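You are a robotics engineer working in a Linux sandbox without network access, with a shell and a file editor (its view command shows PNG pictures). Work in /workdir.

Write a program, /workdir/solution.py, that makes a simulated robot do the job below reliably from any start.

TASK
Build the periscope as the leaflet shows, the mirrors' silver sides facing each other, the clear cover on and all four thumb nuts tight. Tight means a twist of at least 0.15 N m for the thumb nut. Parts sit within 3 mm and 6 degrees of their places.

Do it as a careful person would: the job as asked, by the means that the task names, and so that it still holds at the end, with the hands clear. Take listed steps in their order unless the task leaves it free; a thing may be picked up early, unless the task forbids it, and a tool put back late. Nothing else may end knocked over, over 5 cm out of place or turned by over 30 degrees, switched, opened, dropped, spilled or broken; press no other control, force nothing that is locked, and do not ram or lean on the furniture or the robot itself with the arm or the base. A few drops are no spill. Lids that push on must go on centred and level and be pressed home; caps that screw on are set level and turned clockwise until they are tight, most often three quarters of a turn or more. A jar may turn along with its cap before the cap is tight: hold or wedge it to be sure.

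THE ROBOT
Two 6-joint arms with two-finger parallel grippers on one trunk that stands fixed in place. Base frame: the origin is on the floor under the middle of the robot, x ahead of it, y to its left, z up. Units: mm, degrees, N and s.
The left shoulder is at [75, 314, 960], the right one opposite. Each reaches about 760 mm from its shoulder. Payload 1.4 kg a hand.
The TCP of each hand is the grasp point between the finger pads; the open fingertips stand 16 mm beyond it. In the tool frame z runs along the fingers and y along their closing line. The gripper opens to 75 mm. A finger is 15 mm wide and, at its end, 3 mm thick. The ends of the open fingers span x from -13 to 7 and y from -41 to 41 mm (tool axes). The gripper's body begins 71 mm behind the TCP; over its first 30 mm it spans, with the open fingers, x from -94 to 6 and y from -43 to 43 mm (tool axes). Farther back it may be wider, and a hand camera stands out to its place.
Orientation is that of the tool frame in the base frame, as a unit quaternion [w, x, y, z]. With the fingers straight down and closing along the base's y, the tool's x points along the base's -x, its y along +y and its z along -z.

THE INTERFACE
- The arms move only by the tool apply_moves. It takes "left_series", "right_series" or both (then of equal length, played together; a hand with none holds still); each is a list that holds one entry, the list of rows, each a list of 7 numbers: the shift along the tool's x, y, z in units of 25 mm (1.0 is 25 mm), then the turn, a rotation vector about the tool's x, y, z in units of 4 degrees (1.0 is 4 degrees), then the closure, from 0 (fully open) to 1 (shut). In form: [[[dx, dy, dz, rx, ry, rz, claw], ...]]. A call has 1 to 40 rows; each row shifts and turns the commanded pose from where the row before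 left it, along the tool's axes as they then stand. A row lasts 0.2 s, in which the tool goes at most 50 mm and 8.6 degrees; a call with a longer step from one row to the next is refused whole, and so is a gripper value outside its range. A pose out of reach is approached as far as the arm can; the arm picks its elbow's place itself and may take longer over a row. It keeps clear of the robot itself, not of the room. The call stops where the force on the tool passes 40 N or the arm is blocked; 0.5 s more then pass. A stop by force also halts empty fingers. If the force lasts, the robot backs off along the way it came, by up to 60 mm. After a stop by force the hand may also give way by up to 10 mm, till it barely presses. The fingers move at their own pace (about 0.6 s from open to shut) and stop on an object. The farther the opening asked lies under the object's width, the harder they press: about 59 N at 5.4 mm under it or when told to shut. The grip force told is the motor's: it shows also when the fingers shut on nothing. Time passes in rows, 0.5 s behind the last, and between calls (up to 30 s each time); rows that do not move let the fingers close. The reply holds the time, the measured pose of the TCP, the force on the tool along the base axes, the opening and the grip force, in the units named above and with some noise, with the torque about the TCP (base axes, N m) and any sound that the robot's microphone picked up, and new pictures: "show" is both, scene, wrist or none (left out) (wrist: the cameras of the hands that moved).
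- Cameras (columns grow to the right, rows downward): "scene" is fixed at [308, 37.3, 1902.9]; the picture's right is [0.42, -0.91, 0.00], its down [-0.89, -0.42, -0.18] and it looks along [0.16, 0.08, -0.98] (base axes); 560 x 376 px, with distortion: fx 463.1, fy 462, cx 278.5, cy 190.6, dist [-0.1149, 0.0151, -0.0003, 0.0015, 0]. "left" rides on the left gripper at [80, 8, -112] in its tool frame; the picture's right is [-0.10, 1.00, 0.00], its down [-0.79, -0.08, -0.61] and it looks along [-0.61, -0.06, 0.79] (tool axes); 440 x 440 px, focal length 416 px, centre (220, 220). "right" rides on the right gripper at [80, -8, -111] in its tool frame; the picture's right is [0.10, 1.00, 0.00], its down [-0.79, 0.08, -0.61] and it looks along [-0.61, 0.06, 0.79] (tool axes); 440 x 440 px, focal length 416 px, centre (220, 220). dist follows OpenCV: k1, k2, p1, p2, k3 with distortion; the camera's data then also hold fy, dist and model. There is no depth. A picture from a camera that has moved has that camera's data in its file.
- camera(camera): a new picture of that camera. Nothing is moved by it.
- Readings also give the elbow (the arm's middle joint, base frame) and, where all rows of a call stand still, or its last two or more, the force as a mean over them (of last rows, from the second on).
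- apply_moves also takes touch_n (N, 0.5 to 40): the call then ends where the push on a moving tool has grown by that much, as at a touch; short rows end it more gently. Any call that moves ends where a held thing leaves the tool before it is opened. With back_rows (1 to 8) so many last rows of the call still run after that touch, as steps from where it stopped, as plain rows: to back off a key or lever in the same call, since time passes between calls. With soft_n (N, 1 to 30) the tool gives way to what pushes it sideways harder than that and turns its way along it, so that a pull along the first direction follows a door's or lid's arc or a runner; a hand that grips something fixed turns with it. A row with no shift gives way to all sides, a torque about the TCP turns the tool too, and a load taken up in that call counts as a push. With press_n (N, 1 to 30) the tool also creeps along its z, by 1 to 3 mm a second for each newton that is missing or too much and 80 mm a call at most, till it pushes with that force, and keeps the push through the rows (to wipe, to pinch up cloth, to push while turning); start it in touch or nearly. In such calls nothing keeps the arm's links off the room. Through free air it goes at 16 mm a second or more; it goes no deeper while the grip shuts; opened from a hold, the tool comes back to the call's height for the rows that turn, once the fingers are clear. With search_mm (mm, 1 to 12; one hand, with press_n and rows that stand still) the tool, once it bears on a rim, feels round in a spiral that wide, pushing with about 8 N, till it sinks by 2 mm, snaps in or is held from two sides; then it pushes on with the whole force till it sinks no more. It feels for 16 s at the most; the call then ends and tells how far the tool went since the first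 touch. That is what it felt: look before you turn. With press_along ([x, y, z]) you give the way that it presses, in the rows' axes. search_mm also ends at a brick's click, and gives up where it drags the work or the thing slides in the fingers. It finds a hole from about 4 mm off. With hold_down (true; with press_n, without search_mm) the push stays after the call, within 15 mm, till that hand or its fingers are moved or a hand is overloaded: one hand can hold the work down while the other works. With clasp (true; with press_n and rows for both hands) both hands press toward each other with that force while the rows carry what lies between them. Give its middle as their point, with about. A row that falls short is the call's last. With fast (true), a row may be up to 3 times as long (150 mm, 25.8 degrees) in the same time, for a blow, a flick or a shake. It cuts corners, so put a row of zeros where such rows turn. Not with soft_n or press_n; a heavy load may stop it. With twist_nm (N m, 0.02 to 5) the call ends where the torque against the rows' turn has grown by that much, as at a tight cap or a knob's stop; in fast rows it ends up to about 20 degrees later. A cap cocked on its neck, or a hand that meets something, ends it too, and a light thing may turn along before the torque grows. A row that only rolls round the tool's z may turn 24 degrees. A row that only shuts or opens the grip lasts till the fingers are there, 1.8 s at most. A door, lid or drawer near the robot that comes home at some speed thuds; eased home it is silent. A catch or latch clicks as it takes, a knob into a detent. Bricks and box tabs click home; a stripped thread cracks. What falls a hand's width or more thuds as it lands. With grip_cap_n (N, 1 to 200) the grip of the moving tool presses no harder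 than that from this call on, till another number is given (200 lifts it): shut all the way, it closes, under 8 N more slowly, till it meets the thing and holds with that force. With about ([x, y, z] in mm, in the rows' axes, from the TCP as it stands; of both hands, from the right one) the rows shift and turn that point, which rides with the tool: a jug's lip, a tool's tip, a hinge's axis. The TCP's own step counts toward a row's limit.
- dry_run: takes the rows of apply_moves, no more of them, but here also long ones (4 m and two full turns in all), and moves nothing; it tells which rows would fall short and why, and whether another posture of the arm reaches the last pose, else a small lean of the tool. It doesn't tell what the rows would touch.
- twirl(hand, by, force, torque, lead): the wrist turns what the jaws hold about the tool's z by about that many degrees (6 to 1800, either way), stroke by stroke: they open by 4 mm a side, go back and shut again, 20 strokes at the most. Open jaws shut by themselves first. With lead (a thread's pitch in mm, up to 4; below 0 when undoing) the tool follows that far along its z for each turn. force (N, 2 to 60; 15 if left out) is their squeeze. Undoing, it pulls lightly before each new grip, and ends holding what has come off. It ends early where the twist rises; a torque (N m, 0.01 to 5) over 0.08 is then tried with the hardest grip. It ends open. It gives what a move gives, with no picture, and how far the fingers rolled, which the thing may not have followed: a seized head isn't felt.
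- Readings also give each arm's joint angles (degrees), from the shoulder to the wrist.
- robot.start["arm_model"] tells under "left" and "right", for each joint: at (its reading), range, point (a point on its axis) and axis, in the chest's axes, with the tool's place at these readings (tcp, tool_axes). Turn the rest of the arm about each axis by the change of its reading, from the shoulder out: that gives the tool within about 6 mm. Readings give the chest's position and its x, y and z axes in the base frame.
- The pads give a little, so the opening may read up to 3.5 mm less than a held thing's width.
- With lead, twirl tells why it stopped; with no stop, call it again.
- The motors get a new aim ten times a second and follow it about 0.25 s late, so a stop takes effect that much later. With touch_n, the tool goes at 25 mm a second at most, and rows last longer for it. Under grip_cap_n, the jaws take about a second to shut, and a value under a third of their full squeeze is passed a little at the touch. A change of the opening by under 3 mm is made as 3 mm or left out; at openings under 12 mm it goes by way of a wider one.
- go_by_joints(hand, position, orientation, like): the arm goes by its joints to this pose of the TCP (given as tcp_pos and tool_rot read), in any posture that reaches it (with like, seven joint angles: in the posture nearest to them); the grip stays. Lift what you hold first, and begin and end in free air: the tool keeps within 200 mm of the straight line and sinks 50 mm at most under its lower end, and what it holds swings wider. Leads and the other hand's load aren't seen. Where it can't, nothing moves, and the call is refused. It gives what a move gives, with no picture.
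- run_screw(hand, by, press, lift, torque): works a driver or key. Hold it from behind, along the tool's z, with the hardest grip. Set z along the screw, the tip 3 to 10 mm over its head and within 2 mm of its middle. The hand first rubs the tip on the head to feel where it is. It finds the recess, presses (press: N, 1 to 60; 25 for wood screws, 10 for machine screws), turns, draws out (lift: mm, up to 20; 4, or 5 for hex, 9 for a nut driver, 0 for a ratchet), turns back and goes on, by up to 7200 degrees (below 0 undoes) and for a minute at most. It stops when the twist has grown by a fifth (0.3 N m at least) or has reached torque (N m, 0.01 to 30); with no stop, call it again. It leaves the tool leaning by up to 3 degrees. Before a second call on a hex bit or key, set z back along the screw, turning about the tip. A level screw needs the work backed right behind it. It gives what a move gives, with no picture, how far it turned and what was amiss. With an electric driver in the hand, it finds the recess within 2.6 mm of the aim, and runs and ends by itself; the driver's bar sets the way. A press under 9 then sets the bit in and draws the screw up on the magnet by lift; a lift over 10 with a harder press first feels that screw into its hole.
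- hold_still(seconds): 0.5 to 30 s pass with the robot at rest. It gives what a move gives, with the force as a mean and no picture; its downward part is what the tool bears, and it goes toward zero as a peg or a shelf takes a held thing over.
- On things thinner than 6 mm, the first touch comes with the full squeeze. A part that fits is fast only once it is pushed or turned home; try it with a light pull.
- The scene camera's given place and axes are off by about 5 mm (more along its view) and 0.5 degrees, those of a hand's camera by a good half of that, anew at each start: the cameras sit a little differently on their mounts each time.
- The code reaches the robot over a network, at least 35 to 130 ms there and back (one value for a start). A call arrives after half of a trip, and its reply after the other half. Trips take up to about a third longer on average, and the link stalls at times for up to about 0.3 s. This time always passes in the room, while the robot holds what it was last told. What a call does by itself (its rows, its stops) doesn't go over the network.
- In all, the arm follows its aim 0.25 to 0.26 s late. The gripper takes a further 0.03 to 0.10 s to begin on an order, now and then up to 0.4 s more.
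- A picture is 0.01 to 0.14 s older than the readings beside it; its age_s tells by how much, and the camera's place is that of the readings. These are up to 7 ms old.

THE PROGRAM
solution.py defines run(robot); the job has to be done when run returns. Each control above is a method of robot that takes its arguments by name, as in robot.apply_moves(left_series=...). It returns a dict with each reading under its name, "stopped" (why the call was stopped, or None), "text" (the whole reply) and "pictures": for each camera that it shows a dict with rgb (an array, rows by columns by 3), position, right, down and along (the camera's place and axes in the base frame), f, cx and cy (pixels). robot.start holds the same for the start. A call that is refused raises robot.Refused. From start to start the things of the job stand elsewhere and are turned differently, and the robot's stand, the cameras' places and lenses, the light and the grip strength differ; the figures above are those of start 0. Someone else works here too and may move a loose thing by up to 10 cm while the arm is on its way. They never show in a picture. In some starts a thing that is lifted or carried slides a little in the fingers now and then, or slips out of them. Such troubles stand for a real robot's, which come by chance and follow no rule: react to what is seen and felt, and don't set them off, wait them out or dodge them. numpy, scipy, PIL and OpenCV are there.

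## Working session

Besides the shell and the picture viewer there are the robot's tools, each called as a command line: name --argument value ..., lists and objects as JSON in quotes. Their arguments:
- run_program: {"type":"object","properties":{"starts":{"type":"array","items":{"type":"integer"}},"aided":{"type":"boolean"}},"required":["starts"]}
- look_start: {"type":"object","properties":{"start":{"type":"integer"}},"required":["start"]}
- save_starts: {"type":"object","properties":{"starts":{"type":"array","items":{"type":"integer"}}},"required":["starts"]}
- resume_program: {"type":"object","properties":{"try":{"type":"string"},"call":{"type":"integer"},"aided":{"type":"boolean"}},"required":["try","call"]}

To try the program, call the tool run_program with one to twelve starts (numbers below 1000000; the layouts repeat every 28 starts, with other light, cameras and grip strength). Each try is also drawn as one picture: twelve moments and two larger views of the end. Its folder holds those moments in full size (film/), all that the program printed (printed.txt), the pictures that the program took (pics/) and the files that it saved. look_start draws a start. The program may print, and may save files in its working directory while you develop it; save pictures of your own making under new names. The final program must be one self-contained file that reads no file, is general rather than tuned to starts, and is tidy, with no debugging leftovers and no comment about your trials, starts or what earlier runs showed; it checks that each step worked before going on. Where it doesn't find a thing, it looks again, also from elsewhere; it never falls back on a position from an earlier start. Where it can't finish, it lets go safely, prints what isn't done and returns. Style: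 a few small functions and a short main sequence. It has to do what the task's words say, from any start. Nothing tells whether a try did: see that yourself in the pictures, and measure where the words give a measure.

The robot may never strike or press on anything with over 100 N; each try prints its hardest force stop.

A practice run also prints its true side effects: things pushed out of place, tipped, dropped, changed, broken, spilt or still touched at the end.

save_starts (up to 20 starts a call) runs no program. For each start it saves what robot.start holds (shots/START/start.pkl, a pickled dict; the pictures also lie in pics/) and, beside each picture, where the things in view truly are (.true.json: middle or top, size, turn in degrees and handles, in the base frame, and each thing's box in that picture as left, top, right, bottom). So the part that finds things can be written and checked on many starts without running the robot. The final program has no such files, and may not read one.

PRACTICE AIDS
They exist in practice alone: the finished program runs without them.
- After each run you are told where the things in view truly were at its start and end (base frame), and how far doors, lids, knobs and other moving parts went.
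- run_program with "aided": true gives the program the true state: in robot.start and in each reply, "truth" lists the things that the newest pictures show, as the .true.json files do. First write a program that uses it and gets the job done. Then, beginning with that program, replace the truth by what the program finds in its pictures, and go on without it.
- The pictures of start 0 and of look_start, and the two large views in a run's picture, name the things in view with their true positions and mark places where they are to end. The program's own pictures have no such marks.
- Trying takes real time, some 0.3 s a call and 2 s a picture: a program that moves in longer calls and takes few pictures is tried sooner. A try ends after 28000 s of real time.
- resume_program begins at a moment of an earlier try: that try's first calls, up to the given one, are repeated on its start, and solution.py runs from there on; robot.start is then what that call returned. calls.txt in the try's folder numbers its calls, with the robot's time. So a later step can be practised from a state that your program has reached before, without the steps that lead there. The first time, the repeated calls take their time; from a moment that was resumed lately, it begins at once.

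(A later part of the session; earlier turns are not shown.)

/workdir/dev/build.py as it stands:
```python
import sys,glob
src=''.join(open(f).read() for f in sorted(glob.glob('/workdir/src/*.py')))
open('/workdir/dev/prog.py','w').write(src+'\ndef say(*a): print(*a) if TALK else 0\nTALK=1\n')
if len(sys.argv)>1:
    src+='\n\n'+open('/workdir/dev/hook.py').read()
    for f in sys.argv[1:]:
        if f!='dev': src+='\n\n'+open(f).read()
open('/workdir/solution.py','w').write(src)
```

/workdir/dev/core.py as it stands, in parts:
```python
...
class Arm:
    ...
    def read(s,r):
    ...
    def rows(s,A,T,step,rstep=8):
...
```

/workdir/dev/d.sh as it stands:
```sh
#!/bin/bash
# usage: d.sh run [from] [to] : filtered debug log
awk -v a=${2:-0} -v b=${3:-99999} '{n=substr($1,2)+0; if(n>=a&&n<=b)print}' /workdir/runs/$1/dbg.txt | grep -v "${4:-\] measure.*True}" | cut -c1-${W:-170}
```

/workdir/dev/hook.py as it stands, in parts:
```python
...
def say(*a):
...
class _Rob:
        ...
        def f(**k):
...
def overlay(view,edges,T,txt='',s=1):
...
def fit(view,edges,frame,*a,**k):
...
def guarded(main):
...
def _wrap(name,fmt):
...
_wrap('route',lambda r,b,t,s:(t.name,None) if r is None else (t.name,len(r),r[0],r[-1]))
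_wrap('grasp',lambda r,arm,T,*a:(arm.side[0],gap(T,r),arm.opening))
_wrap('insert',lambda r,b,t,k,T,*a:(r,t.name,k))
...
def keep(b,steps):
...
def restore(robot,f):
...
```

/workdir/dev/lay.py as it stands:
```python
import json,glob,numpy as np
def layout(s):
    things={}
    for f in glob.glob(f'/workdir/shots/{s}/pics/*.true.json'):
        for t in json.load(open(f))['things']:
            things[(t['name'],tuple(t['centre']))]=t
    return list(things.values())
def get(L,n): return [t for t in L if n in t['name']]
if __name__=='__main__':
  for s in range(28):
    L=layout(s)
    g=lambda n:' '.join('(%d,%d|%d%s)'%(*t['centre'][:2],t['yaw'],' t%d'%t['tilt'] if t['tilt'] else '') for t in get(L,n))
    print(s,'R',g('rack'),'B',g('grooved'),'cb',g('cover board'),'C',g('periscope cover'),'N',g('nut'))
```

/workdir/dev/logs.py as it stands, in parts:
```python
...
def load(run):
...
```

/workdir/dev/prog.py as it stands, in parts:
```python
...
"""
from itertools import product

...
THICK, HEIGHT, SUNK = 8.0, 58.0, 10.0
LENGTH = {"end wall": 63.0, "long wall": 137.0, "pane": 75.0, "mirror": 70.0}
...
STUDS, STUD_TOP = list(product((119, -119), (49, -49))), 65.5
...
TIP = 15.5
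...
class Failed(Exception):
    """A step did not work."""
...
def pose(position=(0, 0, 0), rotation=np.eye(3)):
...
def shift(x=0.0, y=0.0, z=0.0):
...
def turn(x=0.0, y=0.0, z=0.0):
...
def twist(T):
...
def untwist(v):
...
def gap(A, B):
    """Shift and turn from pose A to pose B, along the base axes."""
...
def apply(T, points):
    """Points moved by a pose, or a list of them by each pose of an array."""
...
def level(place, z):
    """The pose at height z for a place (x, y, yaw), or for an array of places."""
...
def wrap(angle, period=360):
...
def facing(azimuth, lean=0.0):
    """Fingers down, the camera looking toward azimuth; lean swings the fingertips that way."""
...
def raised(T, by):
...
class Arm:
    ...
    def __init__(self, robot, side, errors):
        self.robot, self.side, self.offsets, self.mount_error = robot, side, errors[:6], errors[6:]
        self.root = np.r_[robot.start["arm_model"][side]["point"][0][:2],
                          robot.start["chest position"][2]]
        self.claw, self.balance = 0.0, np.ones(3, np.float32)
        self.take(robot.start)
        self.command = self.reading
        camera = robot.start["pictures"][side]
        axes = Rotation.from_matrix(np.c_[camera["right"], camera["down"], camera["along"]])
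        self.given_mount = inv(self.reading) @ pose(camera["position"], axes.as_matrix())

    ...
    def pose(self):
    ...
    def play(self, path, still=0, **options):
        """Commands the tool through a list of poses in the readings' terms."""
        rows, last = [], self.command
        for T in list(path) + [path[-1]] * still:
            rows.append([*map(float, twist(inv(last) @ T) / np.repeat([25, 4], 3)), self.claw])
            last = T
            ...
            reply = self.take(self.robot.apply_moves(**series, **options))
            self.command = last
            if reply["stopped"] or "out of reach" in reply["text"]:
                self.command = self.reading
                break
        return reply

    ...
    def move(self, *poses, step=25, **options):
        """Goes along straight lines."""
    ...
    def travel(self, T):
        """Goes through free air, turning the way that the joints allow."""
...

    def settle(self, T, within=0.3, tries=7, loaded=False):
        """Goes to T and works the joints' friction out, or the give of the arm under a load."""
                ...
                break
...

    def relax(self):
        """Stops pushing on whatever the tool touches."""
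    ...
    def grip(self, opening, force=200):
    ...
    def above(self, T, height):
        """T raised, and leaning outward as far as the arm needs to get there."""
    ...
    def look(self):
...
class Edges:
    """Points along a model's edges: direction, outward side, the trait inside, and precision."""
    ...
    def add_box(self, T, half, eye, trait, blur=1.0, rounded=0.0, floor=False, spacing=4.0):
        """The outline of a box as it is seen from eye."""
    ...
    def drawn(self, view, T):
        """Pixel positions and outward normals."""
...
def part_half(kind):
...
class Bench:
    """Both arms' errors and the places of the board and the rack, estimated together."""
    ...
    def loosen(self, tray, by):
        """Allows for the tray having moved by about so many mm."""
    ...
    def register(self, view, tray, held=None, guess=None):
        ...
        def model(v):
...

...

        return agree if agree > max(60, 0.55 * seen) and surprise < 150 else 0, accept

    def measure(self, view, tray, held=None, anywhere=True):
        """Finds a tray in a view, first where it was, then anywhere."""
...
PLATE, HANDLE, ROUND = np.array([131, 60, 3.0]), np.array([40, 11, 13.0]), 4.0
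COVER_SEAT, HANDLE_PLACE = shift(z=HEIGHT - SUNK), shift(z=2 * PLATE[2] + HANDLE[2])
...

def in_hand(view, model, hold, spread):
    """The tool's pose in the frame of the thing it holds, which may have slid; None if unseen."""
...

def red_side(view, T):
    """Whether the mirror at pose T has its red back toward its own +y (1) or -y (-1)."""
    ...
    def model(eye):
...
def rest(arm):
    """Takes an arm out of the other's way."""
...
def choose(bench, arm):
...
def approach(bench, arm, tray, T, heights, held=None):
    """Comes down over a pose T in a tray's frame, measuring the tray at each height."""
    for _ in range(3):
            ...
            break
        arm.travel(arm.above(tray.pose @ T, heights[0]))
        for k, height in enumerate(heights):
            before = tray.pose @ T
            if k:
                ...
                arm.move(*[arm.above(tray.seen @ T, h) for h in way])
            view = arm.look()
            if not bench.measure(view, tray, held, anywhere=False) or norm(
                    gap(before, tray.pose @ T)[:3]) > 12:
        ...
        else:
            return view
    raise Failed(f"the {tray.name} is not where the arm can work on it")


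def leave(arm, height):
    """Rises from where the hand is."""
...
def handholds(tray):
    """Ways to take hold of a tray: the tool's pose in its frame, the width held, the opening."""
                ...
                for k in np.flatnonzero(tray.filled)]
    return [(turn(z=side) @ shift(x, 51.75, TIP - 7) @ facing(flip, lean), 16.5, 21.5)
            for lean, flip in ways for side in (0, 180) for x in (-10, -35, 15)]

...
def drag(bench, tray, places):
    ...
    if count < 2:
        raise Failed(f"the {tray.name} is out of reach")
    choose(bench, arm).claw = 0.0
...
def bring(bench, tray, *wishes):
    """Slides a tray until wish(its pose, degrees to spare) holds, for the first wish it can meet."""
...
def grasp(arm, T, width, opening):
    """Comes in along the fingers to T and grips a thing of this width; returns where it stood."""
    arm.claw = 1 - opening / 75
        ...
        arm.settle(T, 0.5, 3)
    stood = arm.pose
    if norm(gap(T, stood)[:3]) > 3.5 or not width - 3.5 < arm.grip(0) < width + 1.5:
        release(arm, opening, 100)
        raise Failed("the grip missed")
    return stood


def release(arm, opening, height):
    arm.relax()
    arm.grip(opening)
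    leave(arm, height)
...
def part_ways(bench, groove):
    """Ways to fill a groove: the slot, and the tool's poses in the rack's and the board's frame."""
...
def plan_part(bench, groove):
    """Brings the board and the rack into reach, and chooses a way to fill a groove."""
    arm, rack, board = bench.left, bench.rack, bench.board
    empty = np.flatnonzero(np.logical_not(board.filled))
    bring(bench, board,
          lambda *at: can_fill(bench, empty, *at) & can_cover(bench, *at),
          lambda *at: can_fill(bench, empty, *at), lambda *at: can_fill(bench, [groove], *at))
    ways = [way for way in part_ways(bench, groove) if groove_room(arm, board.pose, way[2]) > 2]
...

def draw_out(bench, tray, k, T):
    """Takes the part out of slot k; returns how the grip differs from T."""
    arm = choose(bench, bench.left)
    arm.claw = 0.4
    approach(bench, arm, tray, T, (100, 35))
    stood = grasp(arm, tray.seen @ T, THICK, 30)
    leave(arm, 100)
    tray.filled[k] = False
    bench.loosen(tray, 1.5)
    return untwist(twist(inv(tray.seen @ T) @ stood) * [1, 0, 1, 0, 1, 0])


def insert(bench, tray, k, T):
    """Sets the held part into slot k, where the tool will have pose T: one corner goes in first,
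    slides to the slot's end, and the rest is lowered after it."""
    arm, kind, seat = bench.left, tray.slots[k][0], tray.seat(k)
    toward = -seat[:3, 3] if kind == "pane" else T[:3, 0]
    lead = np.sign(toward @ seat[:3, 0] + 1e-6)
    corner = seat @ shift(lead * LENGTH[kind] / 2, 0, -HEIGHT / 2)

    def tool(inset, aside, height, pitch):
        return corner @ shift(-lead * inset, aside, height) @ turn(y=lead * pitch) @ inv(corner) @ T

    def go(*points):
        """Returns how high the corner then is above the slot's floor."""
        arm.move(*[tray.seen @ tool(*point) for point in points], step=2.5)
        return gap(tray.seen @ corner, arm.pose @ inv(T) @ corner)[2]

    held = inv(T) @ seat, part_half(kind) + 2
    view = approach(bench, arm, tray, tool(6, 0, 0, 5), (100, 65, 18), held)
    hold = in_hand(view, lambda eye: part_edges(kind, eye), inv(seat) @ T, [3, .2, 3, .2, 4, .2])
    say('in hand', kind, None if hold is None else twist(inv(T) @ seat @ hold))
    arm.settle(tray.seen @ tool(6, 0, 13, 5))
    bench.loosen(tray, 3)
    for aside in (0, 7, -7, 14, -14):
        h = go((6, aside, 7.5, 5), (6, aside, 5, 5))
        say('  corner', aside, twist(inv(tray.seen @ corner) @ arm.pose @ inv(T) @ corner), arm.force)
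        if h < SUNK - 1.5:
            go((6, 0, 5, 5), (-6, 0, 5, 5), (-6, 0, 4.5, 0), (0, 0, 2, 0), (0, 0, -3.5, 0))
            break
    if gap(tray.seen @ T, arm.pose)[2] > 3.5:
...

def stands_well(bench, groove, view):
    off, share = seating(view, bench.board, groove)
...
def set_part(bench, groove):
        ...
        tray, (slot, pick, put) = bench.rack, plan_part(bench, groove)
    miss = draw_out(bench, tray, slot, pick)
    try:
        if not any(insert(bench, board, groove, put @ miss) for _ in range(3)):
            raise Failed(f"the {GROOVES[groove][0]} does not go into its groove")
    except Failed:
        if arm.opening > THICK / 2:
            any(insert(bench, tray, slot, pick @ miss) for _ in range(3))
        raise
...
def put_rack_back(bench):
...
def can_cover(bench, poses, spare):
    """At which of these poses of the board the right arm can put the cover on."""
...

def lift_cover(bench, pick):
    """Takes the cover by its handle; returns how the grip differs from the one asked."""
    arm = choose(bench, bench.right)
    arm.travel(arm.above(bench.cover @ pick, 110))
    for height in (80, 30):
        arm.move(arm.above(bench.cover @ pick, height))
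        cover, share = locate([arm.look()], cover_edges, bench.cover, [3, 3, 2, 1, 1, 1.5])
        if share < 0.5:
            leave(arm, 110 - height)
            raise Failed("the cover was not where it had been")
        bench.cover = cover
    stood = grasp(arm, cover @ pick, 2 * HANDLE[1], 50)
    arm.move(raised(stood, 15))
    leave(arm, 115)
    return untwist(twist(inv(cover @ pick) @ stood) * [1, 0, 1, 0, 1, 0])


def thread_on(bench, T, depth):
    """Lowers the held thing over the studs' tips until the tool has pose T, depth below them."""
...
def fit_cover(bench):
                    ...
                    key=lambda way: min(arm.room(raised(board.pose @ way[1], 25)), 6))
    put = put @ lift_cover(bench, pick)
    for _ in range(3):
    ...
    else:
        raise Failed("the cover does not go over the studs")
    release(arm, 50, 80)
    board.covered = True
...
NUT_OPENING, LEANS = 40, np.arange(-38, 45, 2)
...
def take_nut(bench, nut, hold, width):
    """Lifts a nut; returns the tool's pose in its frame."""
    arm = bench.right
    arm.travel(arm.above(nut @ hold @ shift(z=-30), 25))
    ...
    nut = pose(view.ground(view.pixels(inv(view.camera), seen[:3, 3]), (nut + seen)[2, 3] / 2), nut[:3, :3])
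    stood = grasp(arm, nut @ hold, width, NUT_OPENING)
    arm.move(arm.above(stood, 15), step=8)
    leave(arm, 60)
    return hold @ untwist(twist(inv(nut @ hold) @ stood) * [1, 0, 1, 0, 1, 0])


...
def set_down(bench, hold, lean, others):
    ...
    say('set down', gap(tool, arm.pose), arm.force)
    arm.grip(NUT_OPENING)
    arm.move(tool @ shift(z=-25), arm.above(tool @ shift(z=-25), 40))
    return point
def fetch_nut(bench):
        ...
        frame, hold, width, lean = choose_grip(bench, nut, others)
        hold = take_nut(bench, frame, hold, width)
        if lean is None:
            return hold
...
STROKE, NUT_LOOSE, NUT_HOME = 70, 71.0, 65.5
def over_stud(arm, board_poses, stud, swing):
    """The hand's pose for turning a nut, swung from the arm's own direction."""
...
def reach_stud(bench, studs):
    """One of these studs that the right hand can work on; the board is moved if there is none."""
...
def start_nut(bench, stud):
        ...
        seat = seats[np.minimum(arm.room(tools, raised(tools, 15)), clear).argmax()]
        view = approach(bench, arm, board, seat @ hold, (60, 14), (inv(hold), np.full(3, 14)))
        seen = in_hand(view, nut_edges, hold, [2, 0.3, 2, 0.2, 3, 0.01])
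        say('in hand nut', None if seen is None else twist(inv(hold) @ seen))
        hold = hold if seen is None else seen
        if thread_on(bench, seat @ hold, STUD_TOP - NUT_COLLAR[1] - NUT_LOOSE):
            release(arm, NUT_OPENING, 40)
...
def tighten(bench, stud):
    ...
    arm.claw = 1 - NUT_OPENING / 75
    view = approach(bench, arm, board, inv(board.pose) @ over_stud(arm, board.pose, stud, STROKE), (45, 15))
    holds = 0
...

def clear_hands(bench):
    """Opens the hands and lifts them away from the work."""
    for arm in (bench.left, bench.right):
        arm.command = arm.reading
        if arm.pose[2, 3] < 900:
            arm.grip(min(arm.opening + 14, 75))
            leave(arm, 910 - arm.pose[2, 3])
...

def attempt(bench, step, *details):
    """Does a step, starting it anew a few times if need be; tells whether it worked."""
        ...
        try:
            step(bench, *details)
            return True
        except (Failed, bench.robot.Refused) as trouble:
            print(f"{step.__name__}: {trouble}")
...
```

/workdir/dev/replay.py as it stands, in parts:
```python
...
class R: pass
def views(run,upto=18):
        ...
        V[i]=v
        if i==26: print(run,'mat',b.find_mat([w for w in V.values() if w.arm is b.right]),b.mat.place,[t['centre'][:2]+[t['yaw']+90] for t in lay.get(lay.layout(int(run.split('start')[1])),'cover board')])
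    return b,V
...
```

```bash
cd /workdir; python - <<'EOF'
import re
def sub(f,a,b,n=1):
    s=open(f).read(); assert a in s,(f,a); open(f,'w').write(s.replace(a,b,n))
A,B,C,D,E,F,G=['src/'+n for n in sorted(__import__('os').listdir('src'))]
# --- arm: origin of what is carried
sub(A,"""        self.claw, self.balance = 0.0, np.ones(3, np.float32)
""","""        self.claw, self.balance = 0.0, np.ones(3, np.float32)
        self.origin = None  # where the hand took what it carries
""")
sub(A,"""            self.command = last
            if reply["stopped"] or "out of reach" in reply["text"]:
                self.command = self.reading
                break
""","""            cut_short = reply["stopped"] or "out of reach" in reply["text"]
            self.command = self.reading if cut_short else last
            if self.origin is not None and self.opening < 3:
                self.origin = None
                raise Failed(f"the {self.side} hand lost what it carried")
            if cut_short:
                break
""")
sub(A,"def settle(self, T, within=0.3, tries=7, loaded=False):","def settle(self, T, within=0.5, tries=5, loaded=False):")
# --- fits through the held cover
sub(B,"""        return agree if agree > max(60, 0.55 * seen) and surprise < 150 else 0, accept""",
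"""        enough = max(60, 0.55 * seen) if held is None else max(45, 0.4 * seen)
        return agree if agree > enough and surprise < 150 else 0, accept""")
s=open(C).read()
a=s.index('def in_hand'); b=s.index('def red_side')
s=s[:a]+'''def in_hand(views, model, hold, masked=True):
    """The tool's pose in the frame of the thing it holds, which may have slid away from hold."""
    def frame(v):
        return inv(hold @ untwist(v) @ views[0].arm.mount)

    def estimate(view):
        image, fits = view.clear if masked else view.rgb, []
        for z, pitch in product((0, -4, -8), (0, -5, 5)):
            v = fit(view, edges, frame, np.zeros(6), spread, (12, 6, 3, 2), [0, 0, z, 0, pitch, 0],
                    image)[0]
            at, normal = edges.drawn(view, frame(v))
            contrast = np.average(edges.contrast(image, at[:, None], normal)[:, 0],
                                  weights=1 / edges.rows[:, 10])
            fits.append((contrast - 0.005 * v @ inv(spread) @ v, v))
        say('   estimate', *max(fits, key=lambda f: f[0]))
        show(view, edges, frame(max(fits, key=lambda f: f[0])[1]), 'hand')
        return max(fits, key=lambda f: f[0])[1]

    edges = model(inv(frame(np.zeros(6)))[:3, 3])
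    spread = np.diag(np.square([3, 0.3, 4, 0.3, 2.5, 0.3]))
    return hold @ untwist(np.median([estimate(view) for view in views], axis=0))


def held_part_edges(kind, hold, eye):
    """The outline of a part, as far as it stands clear of the fingers that hold it."""
    edges = Edges()
    edges.add_box(np.eye(4), part_half(kind), eye, kind, rounded=1.5, floor=True, spacing=1)
    ends = abs(edges.rows[:, 4]) > 0.9
    edges.rows[~ends, 10] = 3
    edges.rows = edges.rows[ends | (apply(inv(hold), edges.rows[:, :3])[:, 0] > 12)]
    return edges


'''+s[b:]
open(C,'w').write(s)
# --- approach returns all views
sub(D,'''    """Comes down over a pose T in a tray's frame, measuring the tray at each height."""''',
'''    """Comes down over a pose T in a tray's frame; returns the views, one from each height."""''')
sub(D,"""        arm.travel(arm.above(tray.pose @ T, heights[0]))
        for k, height in enumerate(heights):""","""        arm.travel(arm.above(tray.pose @ T, heights[0]))
        views = []
        for k, height in enumerate(heights):""")
sub(D,"""            view = arm.look()
            if not bench.measure(view, tray, held, anywhere=False) or norm(""","""            views.append(arm.look())
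            if not bench.measure(views[-1], tray, held, anywhere=False) or norm(""")
sub(D,"""        else:
            return view
""","""        else:
            return views
""")
sub(D,"""    return [(turn(z=side) @ shift(x, 51.75, TIP - 7) @ facing(flip, lean), 16.5, 21.5)
            for lean, flip in ways for side in (0, 180) for x in (-10, -35, 15)]""",
"""    rim = list(product((0, 10, 20), (0, 180), (-10, -35, 12)))
    rim += [(lean, flip, x) for lean in (0, 10, 20, 30) for flip, x in ((0, -55), (180, 55))]
    return [(turn(z=side) @ shift(x, 51.75, -7) @ facing(flip, lean) @ shift(z=-TIP), 16.5, 21.5)
            for lean, flip, x in rim for side in (0, 180)]""")
sub(D,'''def release(arm, opening, height):
    arm.relax()
''','''def lift(arm, height):
    arm.origin = arm.pose
    arm.move(arm.above(arm.origin, 12), step=8)
    leave(arm, height - 12)


def release(arm, opening, height):
    arm.origin = None
    arm.relax()
''')
sub(D,'''    """Comes in along the fingers to T and grips a thing of this width; returns where it stood."""''',
'''    """Comes in along the fingers to T and grips a thing of this width."""''')
sub(D,"""    stood = arm.pose
    if norm(gap(T, stood)[:3]) > 3.5 or""","""    if norm(gap(T, arm.pose)[:3]) > 3.5 or""")
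sub(D,"""        raise Failed("the grip missed")
    return stood
""","""        raise Failed("the grip missed")
""")
# --- parts
s=open(E).read()
a=s.index('def draw_out'); b=s.index('def stands_well')
s=s[:a]+'''def draw_out(bench, tray, k, T):
    """Takes the part out of slot k."""
    arm = choose(bench, bench.left)
    arm.claw = 0.4
    approach(bench, arm, tray, T, (100, 35))
    grasp(arm, tray.seen @ T, THICK, 30)
    tray.filled[k] = False
    bench.loosen(tray, 1.5)
    lift(arm, 100)


def insert(bench, tray, k, T):
    """Sets the held part into slot k, where the tool will have about pose T: one corner goes in
    first, slides to the slot's end, and the rest is lowered after it."""
    arm, kind, seat = bench.left, tray.slots[k][0], tray.seat(k)
    toward = -seat[:3, 3] if kind == "pane" else T[:3, 0]
    lead = np.sign(toward @ seat[:3, 0] + 1e-6)
    corner, hold = shift(lead * LENGTH[kind] / 2, 0, -HEIGHT / 2), inv(seat) @ T

    def tool(inset, aside, height, pitch):
        tilted = shift(-lead * inset, aside, height) @ turn(y=lead * pitch)
        return seat @ corner @ tilted @ inv(corner) @ hold

    def go(*points):
        """Returns how high the corner then is above the slot's floor."""
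        arm.move(*[tray.seen @ tool(*point) for point in points], step=2.5)
        say('  corner', points[-1], twist(inv(tray.seen @ seat @ corner) @ arm.pose @ inv(hold) @ corner), arm.force)
        return gap(tray.seen @ seat @ corner, arm.pose @ inv(hold) @ corner)[2]

    views = approach(bench, arm, tray, tool(6, 0, 0, 5), (100, 65, 22),
                     (inv(hold), part_half(kind) + 2))
    hold = in_hand(views, lambda eye: held_part_edges(kind, hold, eye), hold, masked=False)
    say('in hand', kind, twist(inv(T) @ seat @ hold))
    arm.settle(tray.seen @ tool(6, 0, 14, 5))
    bench.loosen(tray, 3)
    any(go((6, aside, 7.5, 5), (6, aside, 2, 5)) < SUNK - 2 for aside in (0, 7, -7, 14, -14))
    go((6, 0, 3.5, 5), (-5, 0, 3.5, 5), (-5, 0, 2.5, 0), (-4, 0, -3.5, 0))
    if gap(tray.seen @ seat @ hold, arm.pose)[2] > 3.5:
        arm.relax()
        leave(arm, 85)
        return False
    release(arm, 20, 95)
    tray.filled[k] = True
    return True


'''+s[b:]
s=s.replace("""    miss = draw_out(bench, tray, slot, pick)
    try:
        if not any(insert(bench, board, groove, put @ miss) for _ in range(3)):""","""    draw_out(bench, tray, slot, pick)
    try:
        if not any(insert(bench, board, groove, put) for _ in range(3)):""")
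s=s.replace("""        if arm.opening > THICK / 2:
            any(insert(bench, tray, slot, pick @ miss) for _ in range(3))""","""        if arm.origin is not None:
            any(insert(bench, tray, slot, pick) for _ in range(3))""")
s=s.replace("""    empty = np.flatnonzero(np.logical_not(board.filled))
""","""    empty = np.flatnonzero(np.logical_not(board.filled))
    if not all(part_ways(bench, k) for k in empty):
        raise Failed("a part is missing from the rack")
""")
s=s.replace('''    """Takes the cover by its handle; returns how the grip differs from the one asked."""''','''    """Takes the cover by its handle."""''')
s=s.replace("""    stood = grasp(arm, cover @ pick, 2 * HANDLE[1], 50)
    arm.move(raised(stood, 15))
    leave(arm, 115)
    return untwist(twist(inv(cover @ pick) @ stood) * [1, 0, 1, 0, 1, 0])
""","""    grasp(arm, cover @ pick, 2 * HANDLE[1], 50)
    lift(arm, 130)
""")
a=s.index("    put = put @ lift_cover"); b=s.index("    else:\n        raise Failed(\"the cover does not go")
s=s[:a]+'''    lift_cover(bench, pick)
    hold = inv(COVER_SEAT) @ put
    for _ in range(3):
        views = approach(bench, arm, board, put, (90, 55, 28), (inv(hold) @ HANDLE_PLACE, HANDLE + 2))
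        seen = in_hand(views, cover_edges, hold)
        say('in hand cover', twist(inv(hold) @ seen))
        if thread_on(bench, COVER_SEAT @ seen, STUD_TOP - COVER_SEAT[2, 3]):
            break
'''+s[b:]
open(E,'w').write(s)
# --- nuts
sub(F,'''    """Lifts a nut; returns the tool's pose in its frame."""
''','')
sub(F,"""    stood = grasp(arm, nut @ hold, width, NUT_OPENING)
    arm.move(arm.above(stood, 15), step=8)
    leave(arm, 60)
    return hold @ untwist(twist(inv(nut @ hold) @ stood) * [1, 0, 1, 0, 1, 0])
""","""    grasp(arm, nut @ hold, width, NUT_OPENING)
    lift(arm, 75)
""")
sub(F,"        hold = take_nut(bench, frame, hold, width)\n","        take_nut(bench, frame, hold, width)\n")
sub(F,"""    arm.grip(NUT_OPENING)
    arm.move(tool @ shift(z=-25)""","""    arm.origin = None
    arm.grip(NUT_OPENING)
    arm.move(tool @ shift(z=-25)""")
sub(F,"""        view = approach(bench, arm, board, seat @ hold, (60, 14), (inv(hold), np.full(3, 14)))
        seen = in_hand(view, nut_edges, hold, [2, 0.3, 2, 0.2, 3, 0.01])
        say('in hand nut', None if seen is None else twist(inv(hold) @ seen))
        hold = hold if seen is None else seen
        if thread_on(bench, seat @ hold,""","""        views = approach(bench, arm, board, seat @ hold, (60, 35, 16), (inv(hold), np.full(3, 14)))
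        seen = in_hand(views, nut_edges, hold)
        say('in hand nut', twist(inv(hold) @ seen))
        if thread_on(bench, seat @ seen,""")
sub(F,"over_stud(arm, board.pose, stud, STROKE), (45, 15))","over_stud(arm, board.pose, stud, STROKE), (45, 15))[-1]")
s=open(G).read()
a=s.index('def clear_hands'); b=s.index('def attempt')
s=s[:a]+'''def clear_hand(arm):
    """Puts back what a hand carries, opens it and lifts it away from the work."""
    arm.command = arm.reading
    if arm.origin is not None:
        leave(arm, max(arm.origin[2, 3] + 130 - arm.pose[2, 3], 1))
        arm.travel(arm.above(arm.origin, 130))
        arm.move(*[arm.above(arm.origin, height) for height in (90, 50, 15, 0)], step=10)
        arm.origin = None
    if arm.pose[2, 3] < 900:
        arm.grip(min(arm.opening + 14, 75))
        leave(arm, 910 - arm.pose[2, 3])
    arm.grip(75)


'''+s[b:]
s=s.replace("""        try:
            step(bench, *details)
""","""        try:
            step(bench, *details)
""").replace("            clear_hands(bench)\n","""        for arm in (bench.left, bench.right):
            with suppress(Failed, bench.robot.Refused):
                clear_hand(arm)
""").replace("""    for arm in (bench.left, bench.right):
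        rest(arm)
""","""    for arm in (bench.left, bench.right):
        with suppress(Failed, robot.Refused):
            rest(arm)
""")
open(G,'w').write(s)
sub(A,"from itertools import product","from contextlib import suppress\nfrom itertools import product")
H='dev/hook.py'
sub(H,"_wrap('grasp',lambda r,arm,T,*a:(arm.side[0],gap(T,r),arm.opening))","_wrap('grasp',lambda r,arm,T,*a:(arm.side[0],gap(T,arm.pose),arm.opening))\ndef show(view,edges,T,name):\n    import copy;v=copy.copy(view);v.clear=v.rgb;cv2.imwrite(f'o{_N[0]:04d}_{name}.jpg',overlay(v,edges,T,str(_N[0]),2))")
sub('dev/build.py',"TALK=1\\n'","TALK=1\\ndef show(*a): pass\\n'")
EOF
python dev/build.py dev
cat > dev/k2.py <<'EOF'
from replay import *
import time
P.TALK=0
def sim(s):
    r=R();r.start=pickle.load(open(f'/workdir/shots/{s}/start.pkl','rb'));b=Bench(r);L=lay.layout(s);log=[]
    for tray,n,o in ((b.board,'grooved',OFF[0]),(b.rack,'rack',OFF[1]),(b.mat,'cover board',90)):
        t=lay.get(L,n)[0];tray.place[:]=*t['centre'][:2],wrap(t['yaw']+o,180)
    t=lay.get(L,'periscope cover')[0];b.cover=shift(*t['centre'][:2],752)@turn(z=t['yaw']+OFF[2])
    b.mirror_turned={6:False,7:True}
    def drag(bench,tray,places):
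        poses, options = level(places, tray.top), []
        for arm, (T, width, opening) in product((bench.left, bench.right), handholds(tray)):
            room = np.minimum.accumulate(arm.room(poses @ T, raised(poses @ T, 20)))
            count = int((room > 3).sum())
            options.append(((count, min(room[count - 1], 10)), arm, T, width, opening))
        (count, _), arm, T, width, opening = max(options, key=lambda option: option[0])
        if count < 2: raise Failed(f"the {tray.name} is out of reach")
        d=places[count-1]-tray.place;log.append('%s%s(%d,%d,%d)L%d'%(tray.name[0],arm.side[0],*d,round(-np.degrees(np.arcsin(T[2,0])))))
        tray.place+=d
        if tray is b.rack: b.pulled+=d
    P.drag=drag
    try:
        for g in range(8):
            if g==4: put_rack_back(b)
            slot,_,_=plan_part(b,g);b.rack.filled[slot]=False;b.board.filled[g]=True
        log.append('|');bring(b,b.board,lambda *at: can_cover(b,*at));b.board.covered=True;log.append('|')
        st=list(STUDS)
        while st: st.remove(reach_stud(b,st))
    except Failed as e: log.append('FAILED '+str(e))
    print(s,*log,b.pulled.round(),flush=True)
OFF=[90,90,90]
for s in sys.argv[1:]: sim(int(s))
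EOF
cd dev; python - <<'EOF'
import lay
for n in ('grooved','rack','periscope cover','cover board'): print(lay.get(lay.layout(0),n)[0])
EOF
head -12 ../runs/014_start0/dbg.txt | cut -c1-150
```

```text
{'name': 'grooved periscope board', 'centre': [558.0, 157.0, 782.0], 'size': [262.0, 120.0, 83.0], 'yaw': -163.0, 'tilt': 0, 'foot_top_z': [740.0, 823.0]}
{'name': 'wall rack', 'centre': [549.0, 388.0, 748.0], 'size': [210.0, 260.0, 17.0], 'yaw': -90.0, 'tilt': 0, 'foot_top_z': [740.0, 757.0], 'box': [25, 217, 238, 365]}
{'name': 'periscope cover', 'centre': [550.0, -156.0, 768.0], 'size': [262.0, 120.0, 32.0], 'yaw': 0.0, 'tilt': 0, 'foot_top_z': [752.0, 784.0]}
{'name': 'cover board', 'centre': [550.0, -192.0, 746.0], 'size': [210.0, 270.0, 12.0], 'yaw': -90.0, 'tilt': 0, 'foot_top_z': [740.0, 752.0]}
[7] measure l rack True [30, 350] [549.06 388.22  -0.22] d [549.06 388.22  -0.22] local [-0.1   0.02 -0.18  0.    0.02  0.  ]
[10] measure l rack True [344, 388] [550.22 389.36   0.14] d [1.16 1.14 0.36] local [-0.1   0.49  0.06  0.12  0.09  0.04]
[13] measure l rack True [329, 384] [550.82 388.79  -0.07] d [ 0.6  -0.57 -0.2 ] local [-0.06 -0.6   0.13 -0.09  0.04 -0.07]
[16] measure l board True [91, 522] [558.47 153.8   16.91] d [558.47 153.8   16.91] local [ 0.2  -0.15  0.47 -0.04 -0.05 -0.  ]
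[19] measure l board True [519, 584] [561.93 157.5   17.52] d [3.46 3.69 0.61] local [ 0.1   0.04  0.77 -0.09  0.02 -0.01]
[22] measure l board True [426, 484] [562.21 157.39  17.46] d [ 0.28 -0.11 -0.06] local [-0.25 -0.56  1.21 -0.31  0.14  0.1 ]
[29] measure r board True [517, 592] [562.26 157.04  17.46] d [ 0.05 -0.35  0.  ] local [-0.11 -0.25 -0.08 -0.08  0.06  0.01]
[32] measure r board True [470, 542] [563.09 159.42  17.91] d [0.83 2.38 0.46] local [-0.51  1.19  0.16  0.11  0.04  0.07]
[35] measure r board True [467, 563] [563.33 160.3   17.91] d [ 0.24  0.88 -0.  ] local [ 0.31 -0.83  1.07 -0.1   0.1  -0.19]
[47] measure r cover's board True [177, 193] [ 558.44 -184.75    1.1 ] d [0.74 0.25 0.02] local [-0.53 -0.55 -1.37 -0.13  0.13 -0.  ]
[47] measure r cover's board True [160, 170] [ 559.34 -185.47    0.92] d [ 0.9  -0.72 -0.18] local [ 0.32 -0.7   0.29 -0.   -0.06 -0.15]
[47] measure r cover's board True [163, 167] [ 559.53 -185.37    0.88] d [ 0.19  0.1  -0.04] local [-0.27 -0.15 -0.6   0.02  0.09 -0.1 ]
```

```bash
cd /workdir; sed -i 's/^OFF=.*/OFF=[0,90,0]/' dev/k2.py
cat > dev/e6.py <<'EOF'
def main(robot):
    bench, steps = restore(robot, STATE)
    for _ in range(COUNT):
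        if not steps or not attempt(bench, *steps[0][1:]): break
        say('DONE', steps.pop(0)[0]); keep(bench, steps)
run=guarded(main)
EOF
cat > dev/res.sh <<'EOF'
#!/bin/bash
# res.sh RUN CALL COUNT
printf "STATE='/workdir/runs/$1/state_%04d.pkl';COUNT=$3\n" $2 > /workdir/dev/e6p.py
python /workdir/dev/build.py /workdir/dev/e6p.py /workdir/dev/${4:-e6}.py
EOF
chmod +x dev/res.sh; dev/res.sh 014_start0 504 2; cd dev; (nohup python k2.py $(seq 0 27) > k2.out 2>&1 &); sleep 20; cat k2.out
```

```text
0 bl(-80,-40,18)L0 rl(-30,0,0)L0 rl(-50,0,-6)L0 rl(80,0,6)L0 | | bl(-50,-40,-138)L0 bl(0,-60,96)L10 [0. 0. 0.]
1 bl(-100,10,-36)L10 rl(-30,0,0)L0 rl(30,0,0)L0 | | bl(-60,-90,66)L0 bl(-10,30,-48)L0 [0. 0. 0.]
```

resume_program --try "014_start0" --call 504

```text
start 0: the program ran to its end; ended at 1446 s after 587 calls; force stops 0; side effects: none; picture: runs/015_start0/film.png
truly, at the start (base frame, mm): grooved periscope board middle [558.0, 157.0, 782.0], turned -163.0 degrees; long wall middle [653.0, 388.0, 776.0], turned -90.0 degrees; long wall middle [601.0, 388.0, 776.0], turned -90.0 degrees; end wall middle [549.0, 440.0, 776.0], turned -90.0 degrees; end wall middle [549.0, 336.0, 776.0], turned -90.0 degrees; window pane middle [497.0, 440.0, 776.0], turned -90.0 degrees; window pane middle [497.0, 336.0, 776.0], turned -90.0 degrees; red-backed mirror middle [445.0, 440.0, 776.0], turned -90.0 degrees; red-backed mirror middle [445.0, 336.0, 776.0], turned -90.0 degrees; periscope cover middle [550.0, -156.0, 768.0], turned 0.0 degrees; thumb nut middle [575.0, -285.0, 761.0], turned -111.0 degrees; thumb nut middle [743.0, -276.0, 749.0], turned -9.0 degrees; thumb nut middle [496.0, -309.0, 751.0], turned 102.0 degrees;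 thumb nut middle [646.0, -262.0, 761.0], turned -90.0 degrees; wall rack middle [549.0, 388.0, 748.0], turned -90.0 degrees; cover board middle [550.0, -192.0, 746.0], turned -90.0 degrees
truly, at the end (base frame, mm): grooved periscope board middle [440.0, 127.0, 782.0], turned -144.0 degrees; long wall middle [495.0, 120.0, 777.0], turned -144.0 degrees; long wall middle [385.0, 135.0, 777.0], turned -144.0 degrees; end wall middle [524.0, 189.0, 777.0], turned 126.0 degrees; end wall middle [356.0, 66.0, 777.0], turned 127.0 degrees; window pane middle [473.0, 200.0, 777.0], turned -144.0 degrees; window pane middle [407.0, 54.0, 777.0], turned -144.0 degrees; red-backed mirror middle [493.0, 167.0, 777.0], turned -99.0 degrees; red-backed mirror middle [387.0, 89.0, 777.0], turned 81.0 degrees; periscope cover middle [440.0, 125.0, 830.0], turned 36.0 degrees; thumb nut middle [373.0, 17.0, 820.0], turned 170.0 degrees; thumb nut middle [743.0, -276.0, 749.0], turned -9.0 degrees; thumb nut middle [496.0, -309.0, 751.0], turned 102.0 degrees; thumb nut middle [646.0, -262.0, 761.0], turned -90.0 degrees; cover board middle [550.0, -192.0, 746.0], turned -90.0 degrees; wall rack middle [524.0, 390.0, 748.0], turned -94.0 degrees
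fit_cover: the cover does not go over the studs
fit_cover: the cover does not go over the studs
fit_nut: the board is not where the arm can work on it
fit_nut: the board has moved
fit_nut: the board is not where the arm can work on it
fit_nut: the board has moved
fit_nut: the board has moved
```

```bash
cd /workdir; dev/d.sh 015_start0 500 700 | grep -v "   estimate" | head -90; cat dev/k2.out
```

```text
[523] grasp r [-1.26 -1.48 -2.18 -0.06  0.1   0.01] 21.7
[534] in hand cover [ 3.79  0.01  1.49 -0.01  0.18 -0.23]
[537]   thread 0 [ 0.06 -0.09 12.49 -0.02 -0.12  0.13] [-1.  -1.7 -1.4]
[549] in hand cover [ 3.43  0.07  2.03 -0.13 -1.96 -0.02]
[553]   thread 0 [-0.78  0.03 11.48  0.16 -0.05  0.02] [ 1.4  2.5 -1. ]
[565] in hand cover [ 3.89  0.08  1.99 -0.1  -3.25  0.03]
[572]   thread 0 [-0.59 -0.32 14.87 -0.26  0.15  0.11] [ 0.   0.  -1.2]
[573]   thread 4 [-0.67 -0.32 13.06 -0.19  0.51  0.31] [ 2.2  3.2 -1.6]
[576] FAILED fit_cover () the cover does not go over the studs
[599] grasp r [ 0.42 -0.16 -1.98  0.04  0.22  0.06] 21.7
[610] in hand cover [ 1.71  0.03  1.62 -0.08  0.2  -0.07]
[617]   thread 0 [-1.2  -0.29  9.18  0.11  0.08 -0.  ] [ 2.9  2.9 -1.1]
[629] in hand cover [ 1.67  0.01  1.7  -0.09 -0.46 -0.03]
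[632]   thread 0 [ 0.25  0.19 13.49  0.01 -0.17  0.08] [-4.5 -4.7 -3. ]
[644] in hand cover [ 1.66  0.02  1.77  0.03 -0.91 -0.03]
[646]   thread 0 [ 0.4   0.01 13.57  0.17  0.02 -0.06] [ 4.1  4.1 -1.2]
[649] FAILED fit_cover () the cover does not go over the studs
[674] grasp r [-0.71 -0.19 -0.61 -0.17  0.37  0.05] 21.7
[685] in hand cover [ 1.97  0.07  0.33  0.18  0.3  -0.16]
[688]   thread 0 [-0.42  0.12  7.39 -0.14  0.2   0.06] [ 2.8  2.8 -2.2]
[695] cover seat [ 0.69 -0.82  0.64  0.26  0.3   0.09] 0.8867924528301887
[695] DONE the cover
[695] TIME 781.5 835.9 real 1148 cpu 5
[695] route board 3 [471.37 131.19  36.91] [461.37 111.19  42.91]
0 bl(-80,-40,18)L0 rl(-30,0,0)L0 rl(-50,0,-6)L0 rl(80,0,6)L0 | | bl(-50,-40,-138)L0 bl(0,-60,96)L10 [0. 0. 0.]
1 bl(-100,10,-36)L10 rl(-30,0,0)L0 rl(30,0,0)L0 | | bl(-60,-90,66)L0 bl(-10,30,-48)L0 [0. 0. 0.]
2 br(-130,30,-42)L30 rl(-30,0,0)L0 rl(30,0,0)L0 | | bl(-60,-100,108)L10 [0. 0. 0.]
3 br(-130,90,-72)L0 | | bl(-50,-50,-24)L0 [0. 0. 0.]
4 bl(-150,110,84)L20 | | bl(-40,-30,-18)L0 [0. 0. 0.]
5 br(-120,50,-66)L20 rl(-30,0,-6)L0 rl(-50,0,12)L0 rl(80,0,-6)L0 | | bl(0,-90,108)L20 [0. 0. 0.]
6 br(-120,50,-54)L10 rl(-30,0,6)L0 rl(30,0,-6)L0 | | bl(-40,-100,-66)L20 [0. 0. 0.]
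7 bl(-80,10,-42)L10 | | bl(-90,-40,78)L0 [0. 0. 0.]
8 br(-90,30,-54)L20 rl(-30,0,0)L0 rl(-50,0,6)L0 rl(80,0,-6)L0 | | bl(-20,-60,-114)L10 [0. 0. 0.]
9 br(-150,30,-24)L20 rl(-30,0,0)L0 rl(-50,0,6)L0 rl(80,0,-6)L0 | | bl(-10,-80,114)L10 [0. 0. 0.]
10 bl(-140,100,24)L30 rl(-30,0,0)L0 rl(-50,0,0)L0 rl(80,0,0)L0 | | bl(-20,-70,-108)L10 [0. 0. 0.]
11 bl(-90,10,48)L10 rl(-30,0,0)L0 rl(-50,0,-6)L0 rl(80,0,6)L0 | | bl(-20,-40,-120)L0 bl(0,-70,96)L10 [0. 0. 0.]
12 bl(-40,40,-24)L0 | | bl(-80,-40,30)L0 bl(-30,-20,30)L0 [0. 0. 0.]
13 bl(-70,40,-24)L10 rl(-30,0,0)L0 rl(30,0,0)L0 | | bl(-60,-90,72)L0 bl(0,30,-48)L0 [0. 0. 0.]
14 bl(-140,110,30)L30 rl(-30,0,0)L0 rl(-50,0,-6)L0 rl(80,0,6)L0 | | bl(-10,-80,-114)L20 [0. 0. 0.]
15 bl(-60,40,-12)L0 rl(-30,0,0)L0 rl(30,0,0)L0 | | bl(-70,-100,60)L0 bl(0,20,-42)L0 [0. 0. 0.]
16 bl(-140,0,12)L20 rl(-30,0,0)L0 rl(-50,0,-6)L0 rl(80,0,6)L0 | | bl(-10,-60,-108)L10 [0. 0. 0.]
17 bl(-60,20,36)L0 rl(-30,0,-6)L0 rl(30,0,6)L0 | | bl(-50,-30,-84)L0 bl(0,-50,60)L0 [0. 0. 0.]
18 bl(-50,10,30)L0 rl(-30,0,-6)L0 rl(30,0,6)L0 | | bl(-60,-120,-30)L0 bl(0,10,-48)L0 [0. 0. 0.]
19 br(-140,40,-6)L20 rl(-30,0,0)L0 rl(-50,0,6)L0 rl(80,0,-6)L0 | | bl(-10,-80,114)L10 [0. 0. 0.]
20 bl(-50,20,-18)L0 rl(-30,0,0)L0 rl(30,0,0)L0 | | bl(-50,-90,72)L10 bl(-20,30,-48)L10 [0. 0. 0.]
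21 bl(-160,100,90)L30 | | bl(-60,-50,-36)L0 [0. 0. 0.]
22 bl(-150,20,0)L20 rl(-30,0,0)L0 rl(-50,0,6)L0 rl(80,0,-6)L0 | | bl(-20,-90,-108)L10 [0. 0. 0.]
23 bl(-50,30,-6)L0 rl(-30,0,0)L0 rl(30,0,0)L0 | | bl(-60,-80,54)L0 bl(0,20,-48)L0 [0. 0. 0.]
24 bl(-70,50,-42)L10 rl(-30,0,0)L0 rl(30,0,0)L0 | | bl(-60,-90,66)L0 bl(-10,20,-48)L0 [0. 0. 0.]
25 bl(-50,20,-18)L0 rl(-30,0,0)L0 rl(30,0,0)L0 | | bl(-60,-80,54)L0 bl(0,20,-48)L0 [0. 0. 0.]
26 br(-50,0,24)L20 bl(-40,20,-42)L20 bl(-10,0,-6)L20 bl(-10,10,-6)L20 bl(-20,40,-18)L20 rl(-30,0,0)L0 rl(-50,0,6)L0 rl(80,0,-6)L0 | | bl(0,-110,-84)L20 [0. 0. 0.]
27 bl(-150,-10,18)L20 rl(-30,0,0)L0 rl(-50,0,6)L0 rl(80,0,-6)L0 | | bl(-20,-100,-108)L20 [0. 0. 0.]
```

```bash
cd /workdir; dev/d.sh 015_start0 520 556 xxx | head -60; awk '$1>=534 && $1<=541' runs/015_start0/calls2.txt | cut -c1-200;  awk '$1>=685 && $1<=692' runs/015_start0/calls2.txt | cut -c1-200
```

```text
[523] grasp r [-1.26 -1.48 -2.18 -0.06  0.1   0.01] 21.7
[528] measure r board True [95, 155] [470.75 127.69  36.59] d [ 1.08  0.54 -0.13] local [ 1.1   0.72  0.13  0.15 -0.13 -0.08]
[531] measure r board True [86, 149] [470.98 128.1   36.64] d [0.23 0.4  0.04] local [ 0.58  0.57 -0.14  0.07 -0.11  0.05]
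[534] measure r board True [100, 158] [471.09 128.32  36.68] d [0.11 0.23 0.05] local [ 0.18  0.49 -0.29  0.08 -0.    0.11]
[534]    estimate 0.5142674219112198 [ 3.79  0.01  1.49 -0.01  0.18 -0.24]
[534]    estimate 0.5305362929557078 [ 3.79  0.01  1.5  -0.01  0.18 -0.23]
[534]    estimate 0.5588252901047418 [ 3.88 -0.04  1.44 -0.05  0.17 -0.2 ]
[534] in hand cover [ 3.79  0.01  1.49 -0.01  0.18 -0.23]
[537]   thread 0 [ 0.06 -0.09 12.49 -0.02 -0.12  0.13] [-1.  -1.7 -1.4]
[543] measure r board True [80, 143] [471.09 130.04  37.03] d [-0.    1.71  0.35] local [ 0.17  0.27  0.41  0.05 -0.06  0.01]
[546] measure r board True [81, 144] [471.4  129.98  36.89] d [ 0.31 -0.06 -0.14] local [ 0.31 -0.1  -0.27 -0.   -0.02 -0.11]
[549] measure r board True [95, 160] [471.6  129.86  36.87] d [ 0.2  -0.13 -0.02] local [ 0.36 -0.1  -0.39  0.03 -0.03 -0.04]
[549]    estimate 0.5117448438896134 [ 3.43  0.07  2.03 -0.13 -1.95 -0.02]
[549]    estimate 0.5015513490843517 [ 3.38  0.1   2.09 -0.12 -1.96 -0.  ]
[549]    estimate 0.537397734172963 [ 4.12  0.01  1.65 -0.19 -2.05 -0.02]
[549] in hand cover [ 3.43  0.07  2.03 -0.13 -1.96 -0.02]
[553]   thread 0 [-0.78  0.03 11.48  0.16 -0.05  0.02] [ 1.4  2.5 -1. ]
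535 654.2 apply_moves r {} [465.5, 116.6, 849.4] F [4.1, 5.1, -2.2] M [0.03, -0.01, 0.01] op 21.7 58.5  
536 655.0 apply_moves r {} [464.8, 117.0, 848.8] F [4.8, 5.3, -1.9] M [-0.06, 0.08, -0.03] op 21.7 59.1  
537 656.4 apply_moves r {} [464.9, 117.2, 842.3] F [-1.0, -1.7, -1.4] M [-0.04, 0.03, -0.03] op 21.7 59.3  
538 657.9 apply_moves r {} [465.8, 117.1, 835.8] F [1.0, 1.4, 7.1] M [-0.52, 0.43, -0.1] op 21.7 59.0  
539 658.9 apply_moves r {} [466.3, 117.5, 838.1] F [5.0, 5.5, -0.3] M [-0.23, 0.16, -0.05] op 21.7 59.4  
540 660.5 apply_moves r {} [463.9, 114.7, 892.3] F [1.1, 1.2, -3.2] M [0.0, 0.01, -0.02] op 21.7 58.7  
541 661.3 apply_moves r {} [465.4, 117.0, 920.7] F [-3.4, -3.4, -3.8] M [0.02, -0.07, 0.0] op 21.7 58.9  
686 825.1 apply_moves r {} [466.3, 119.2, 854.3] F [-0.9, -0.2, -2.1] M [-0.04, 0.04, -0.02] op 21.7 58.9  
687 825.9 apply_moves r {} [466.6, 120.1, 853.0] F [0.1, 0.8, -1.0] M [-0.03, 0.05, 0.03] op 21.7 58.9  
688 827.4 apply_moves r {} [466.5, 120.6, 839.7] F [2.8, 2.8, -2.2] M [-0.05, 0.03, -0.01] op 21.7 59.7  
689 829.2 apply_moves r {} [466.4, 121.2, 831.3] F [-3.8, -3.6, 3.1] M [-0.14, 0.3, 0.04] op 21.7 59.5  
690 830.0 apply_moves r {} [466.8, 121.8, 831.8] F [-4.7, -7.2, 0.1] M [-0.1, 0.13, 0.04] op 21.7 58.5  
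691 832.1 apply_moves r {'grip_cap_n': 200} [466.8, 121.5, 832.1] F [0.8, 0.5, -0.1] M [0.02, -0.01, 0.02] op 49.7 0.0  
692 833.6 apply_moves r {} [469.1, 124.4, 909.2] F [-0.5, 0.7, -2.1] M [0.0, -0.03, 0.03] op 49.7 0.2  
```

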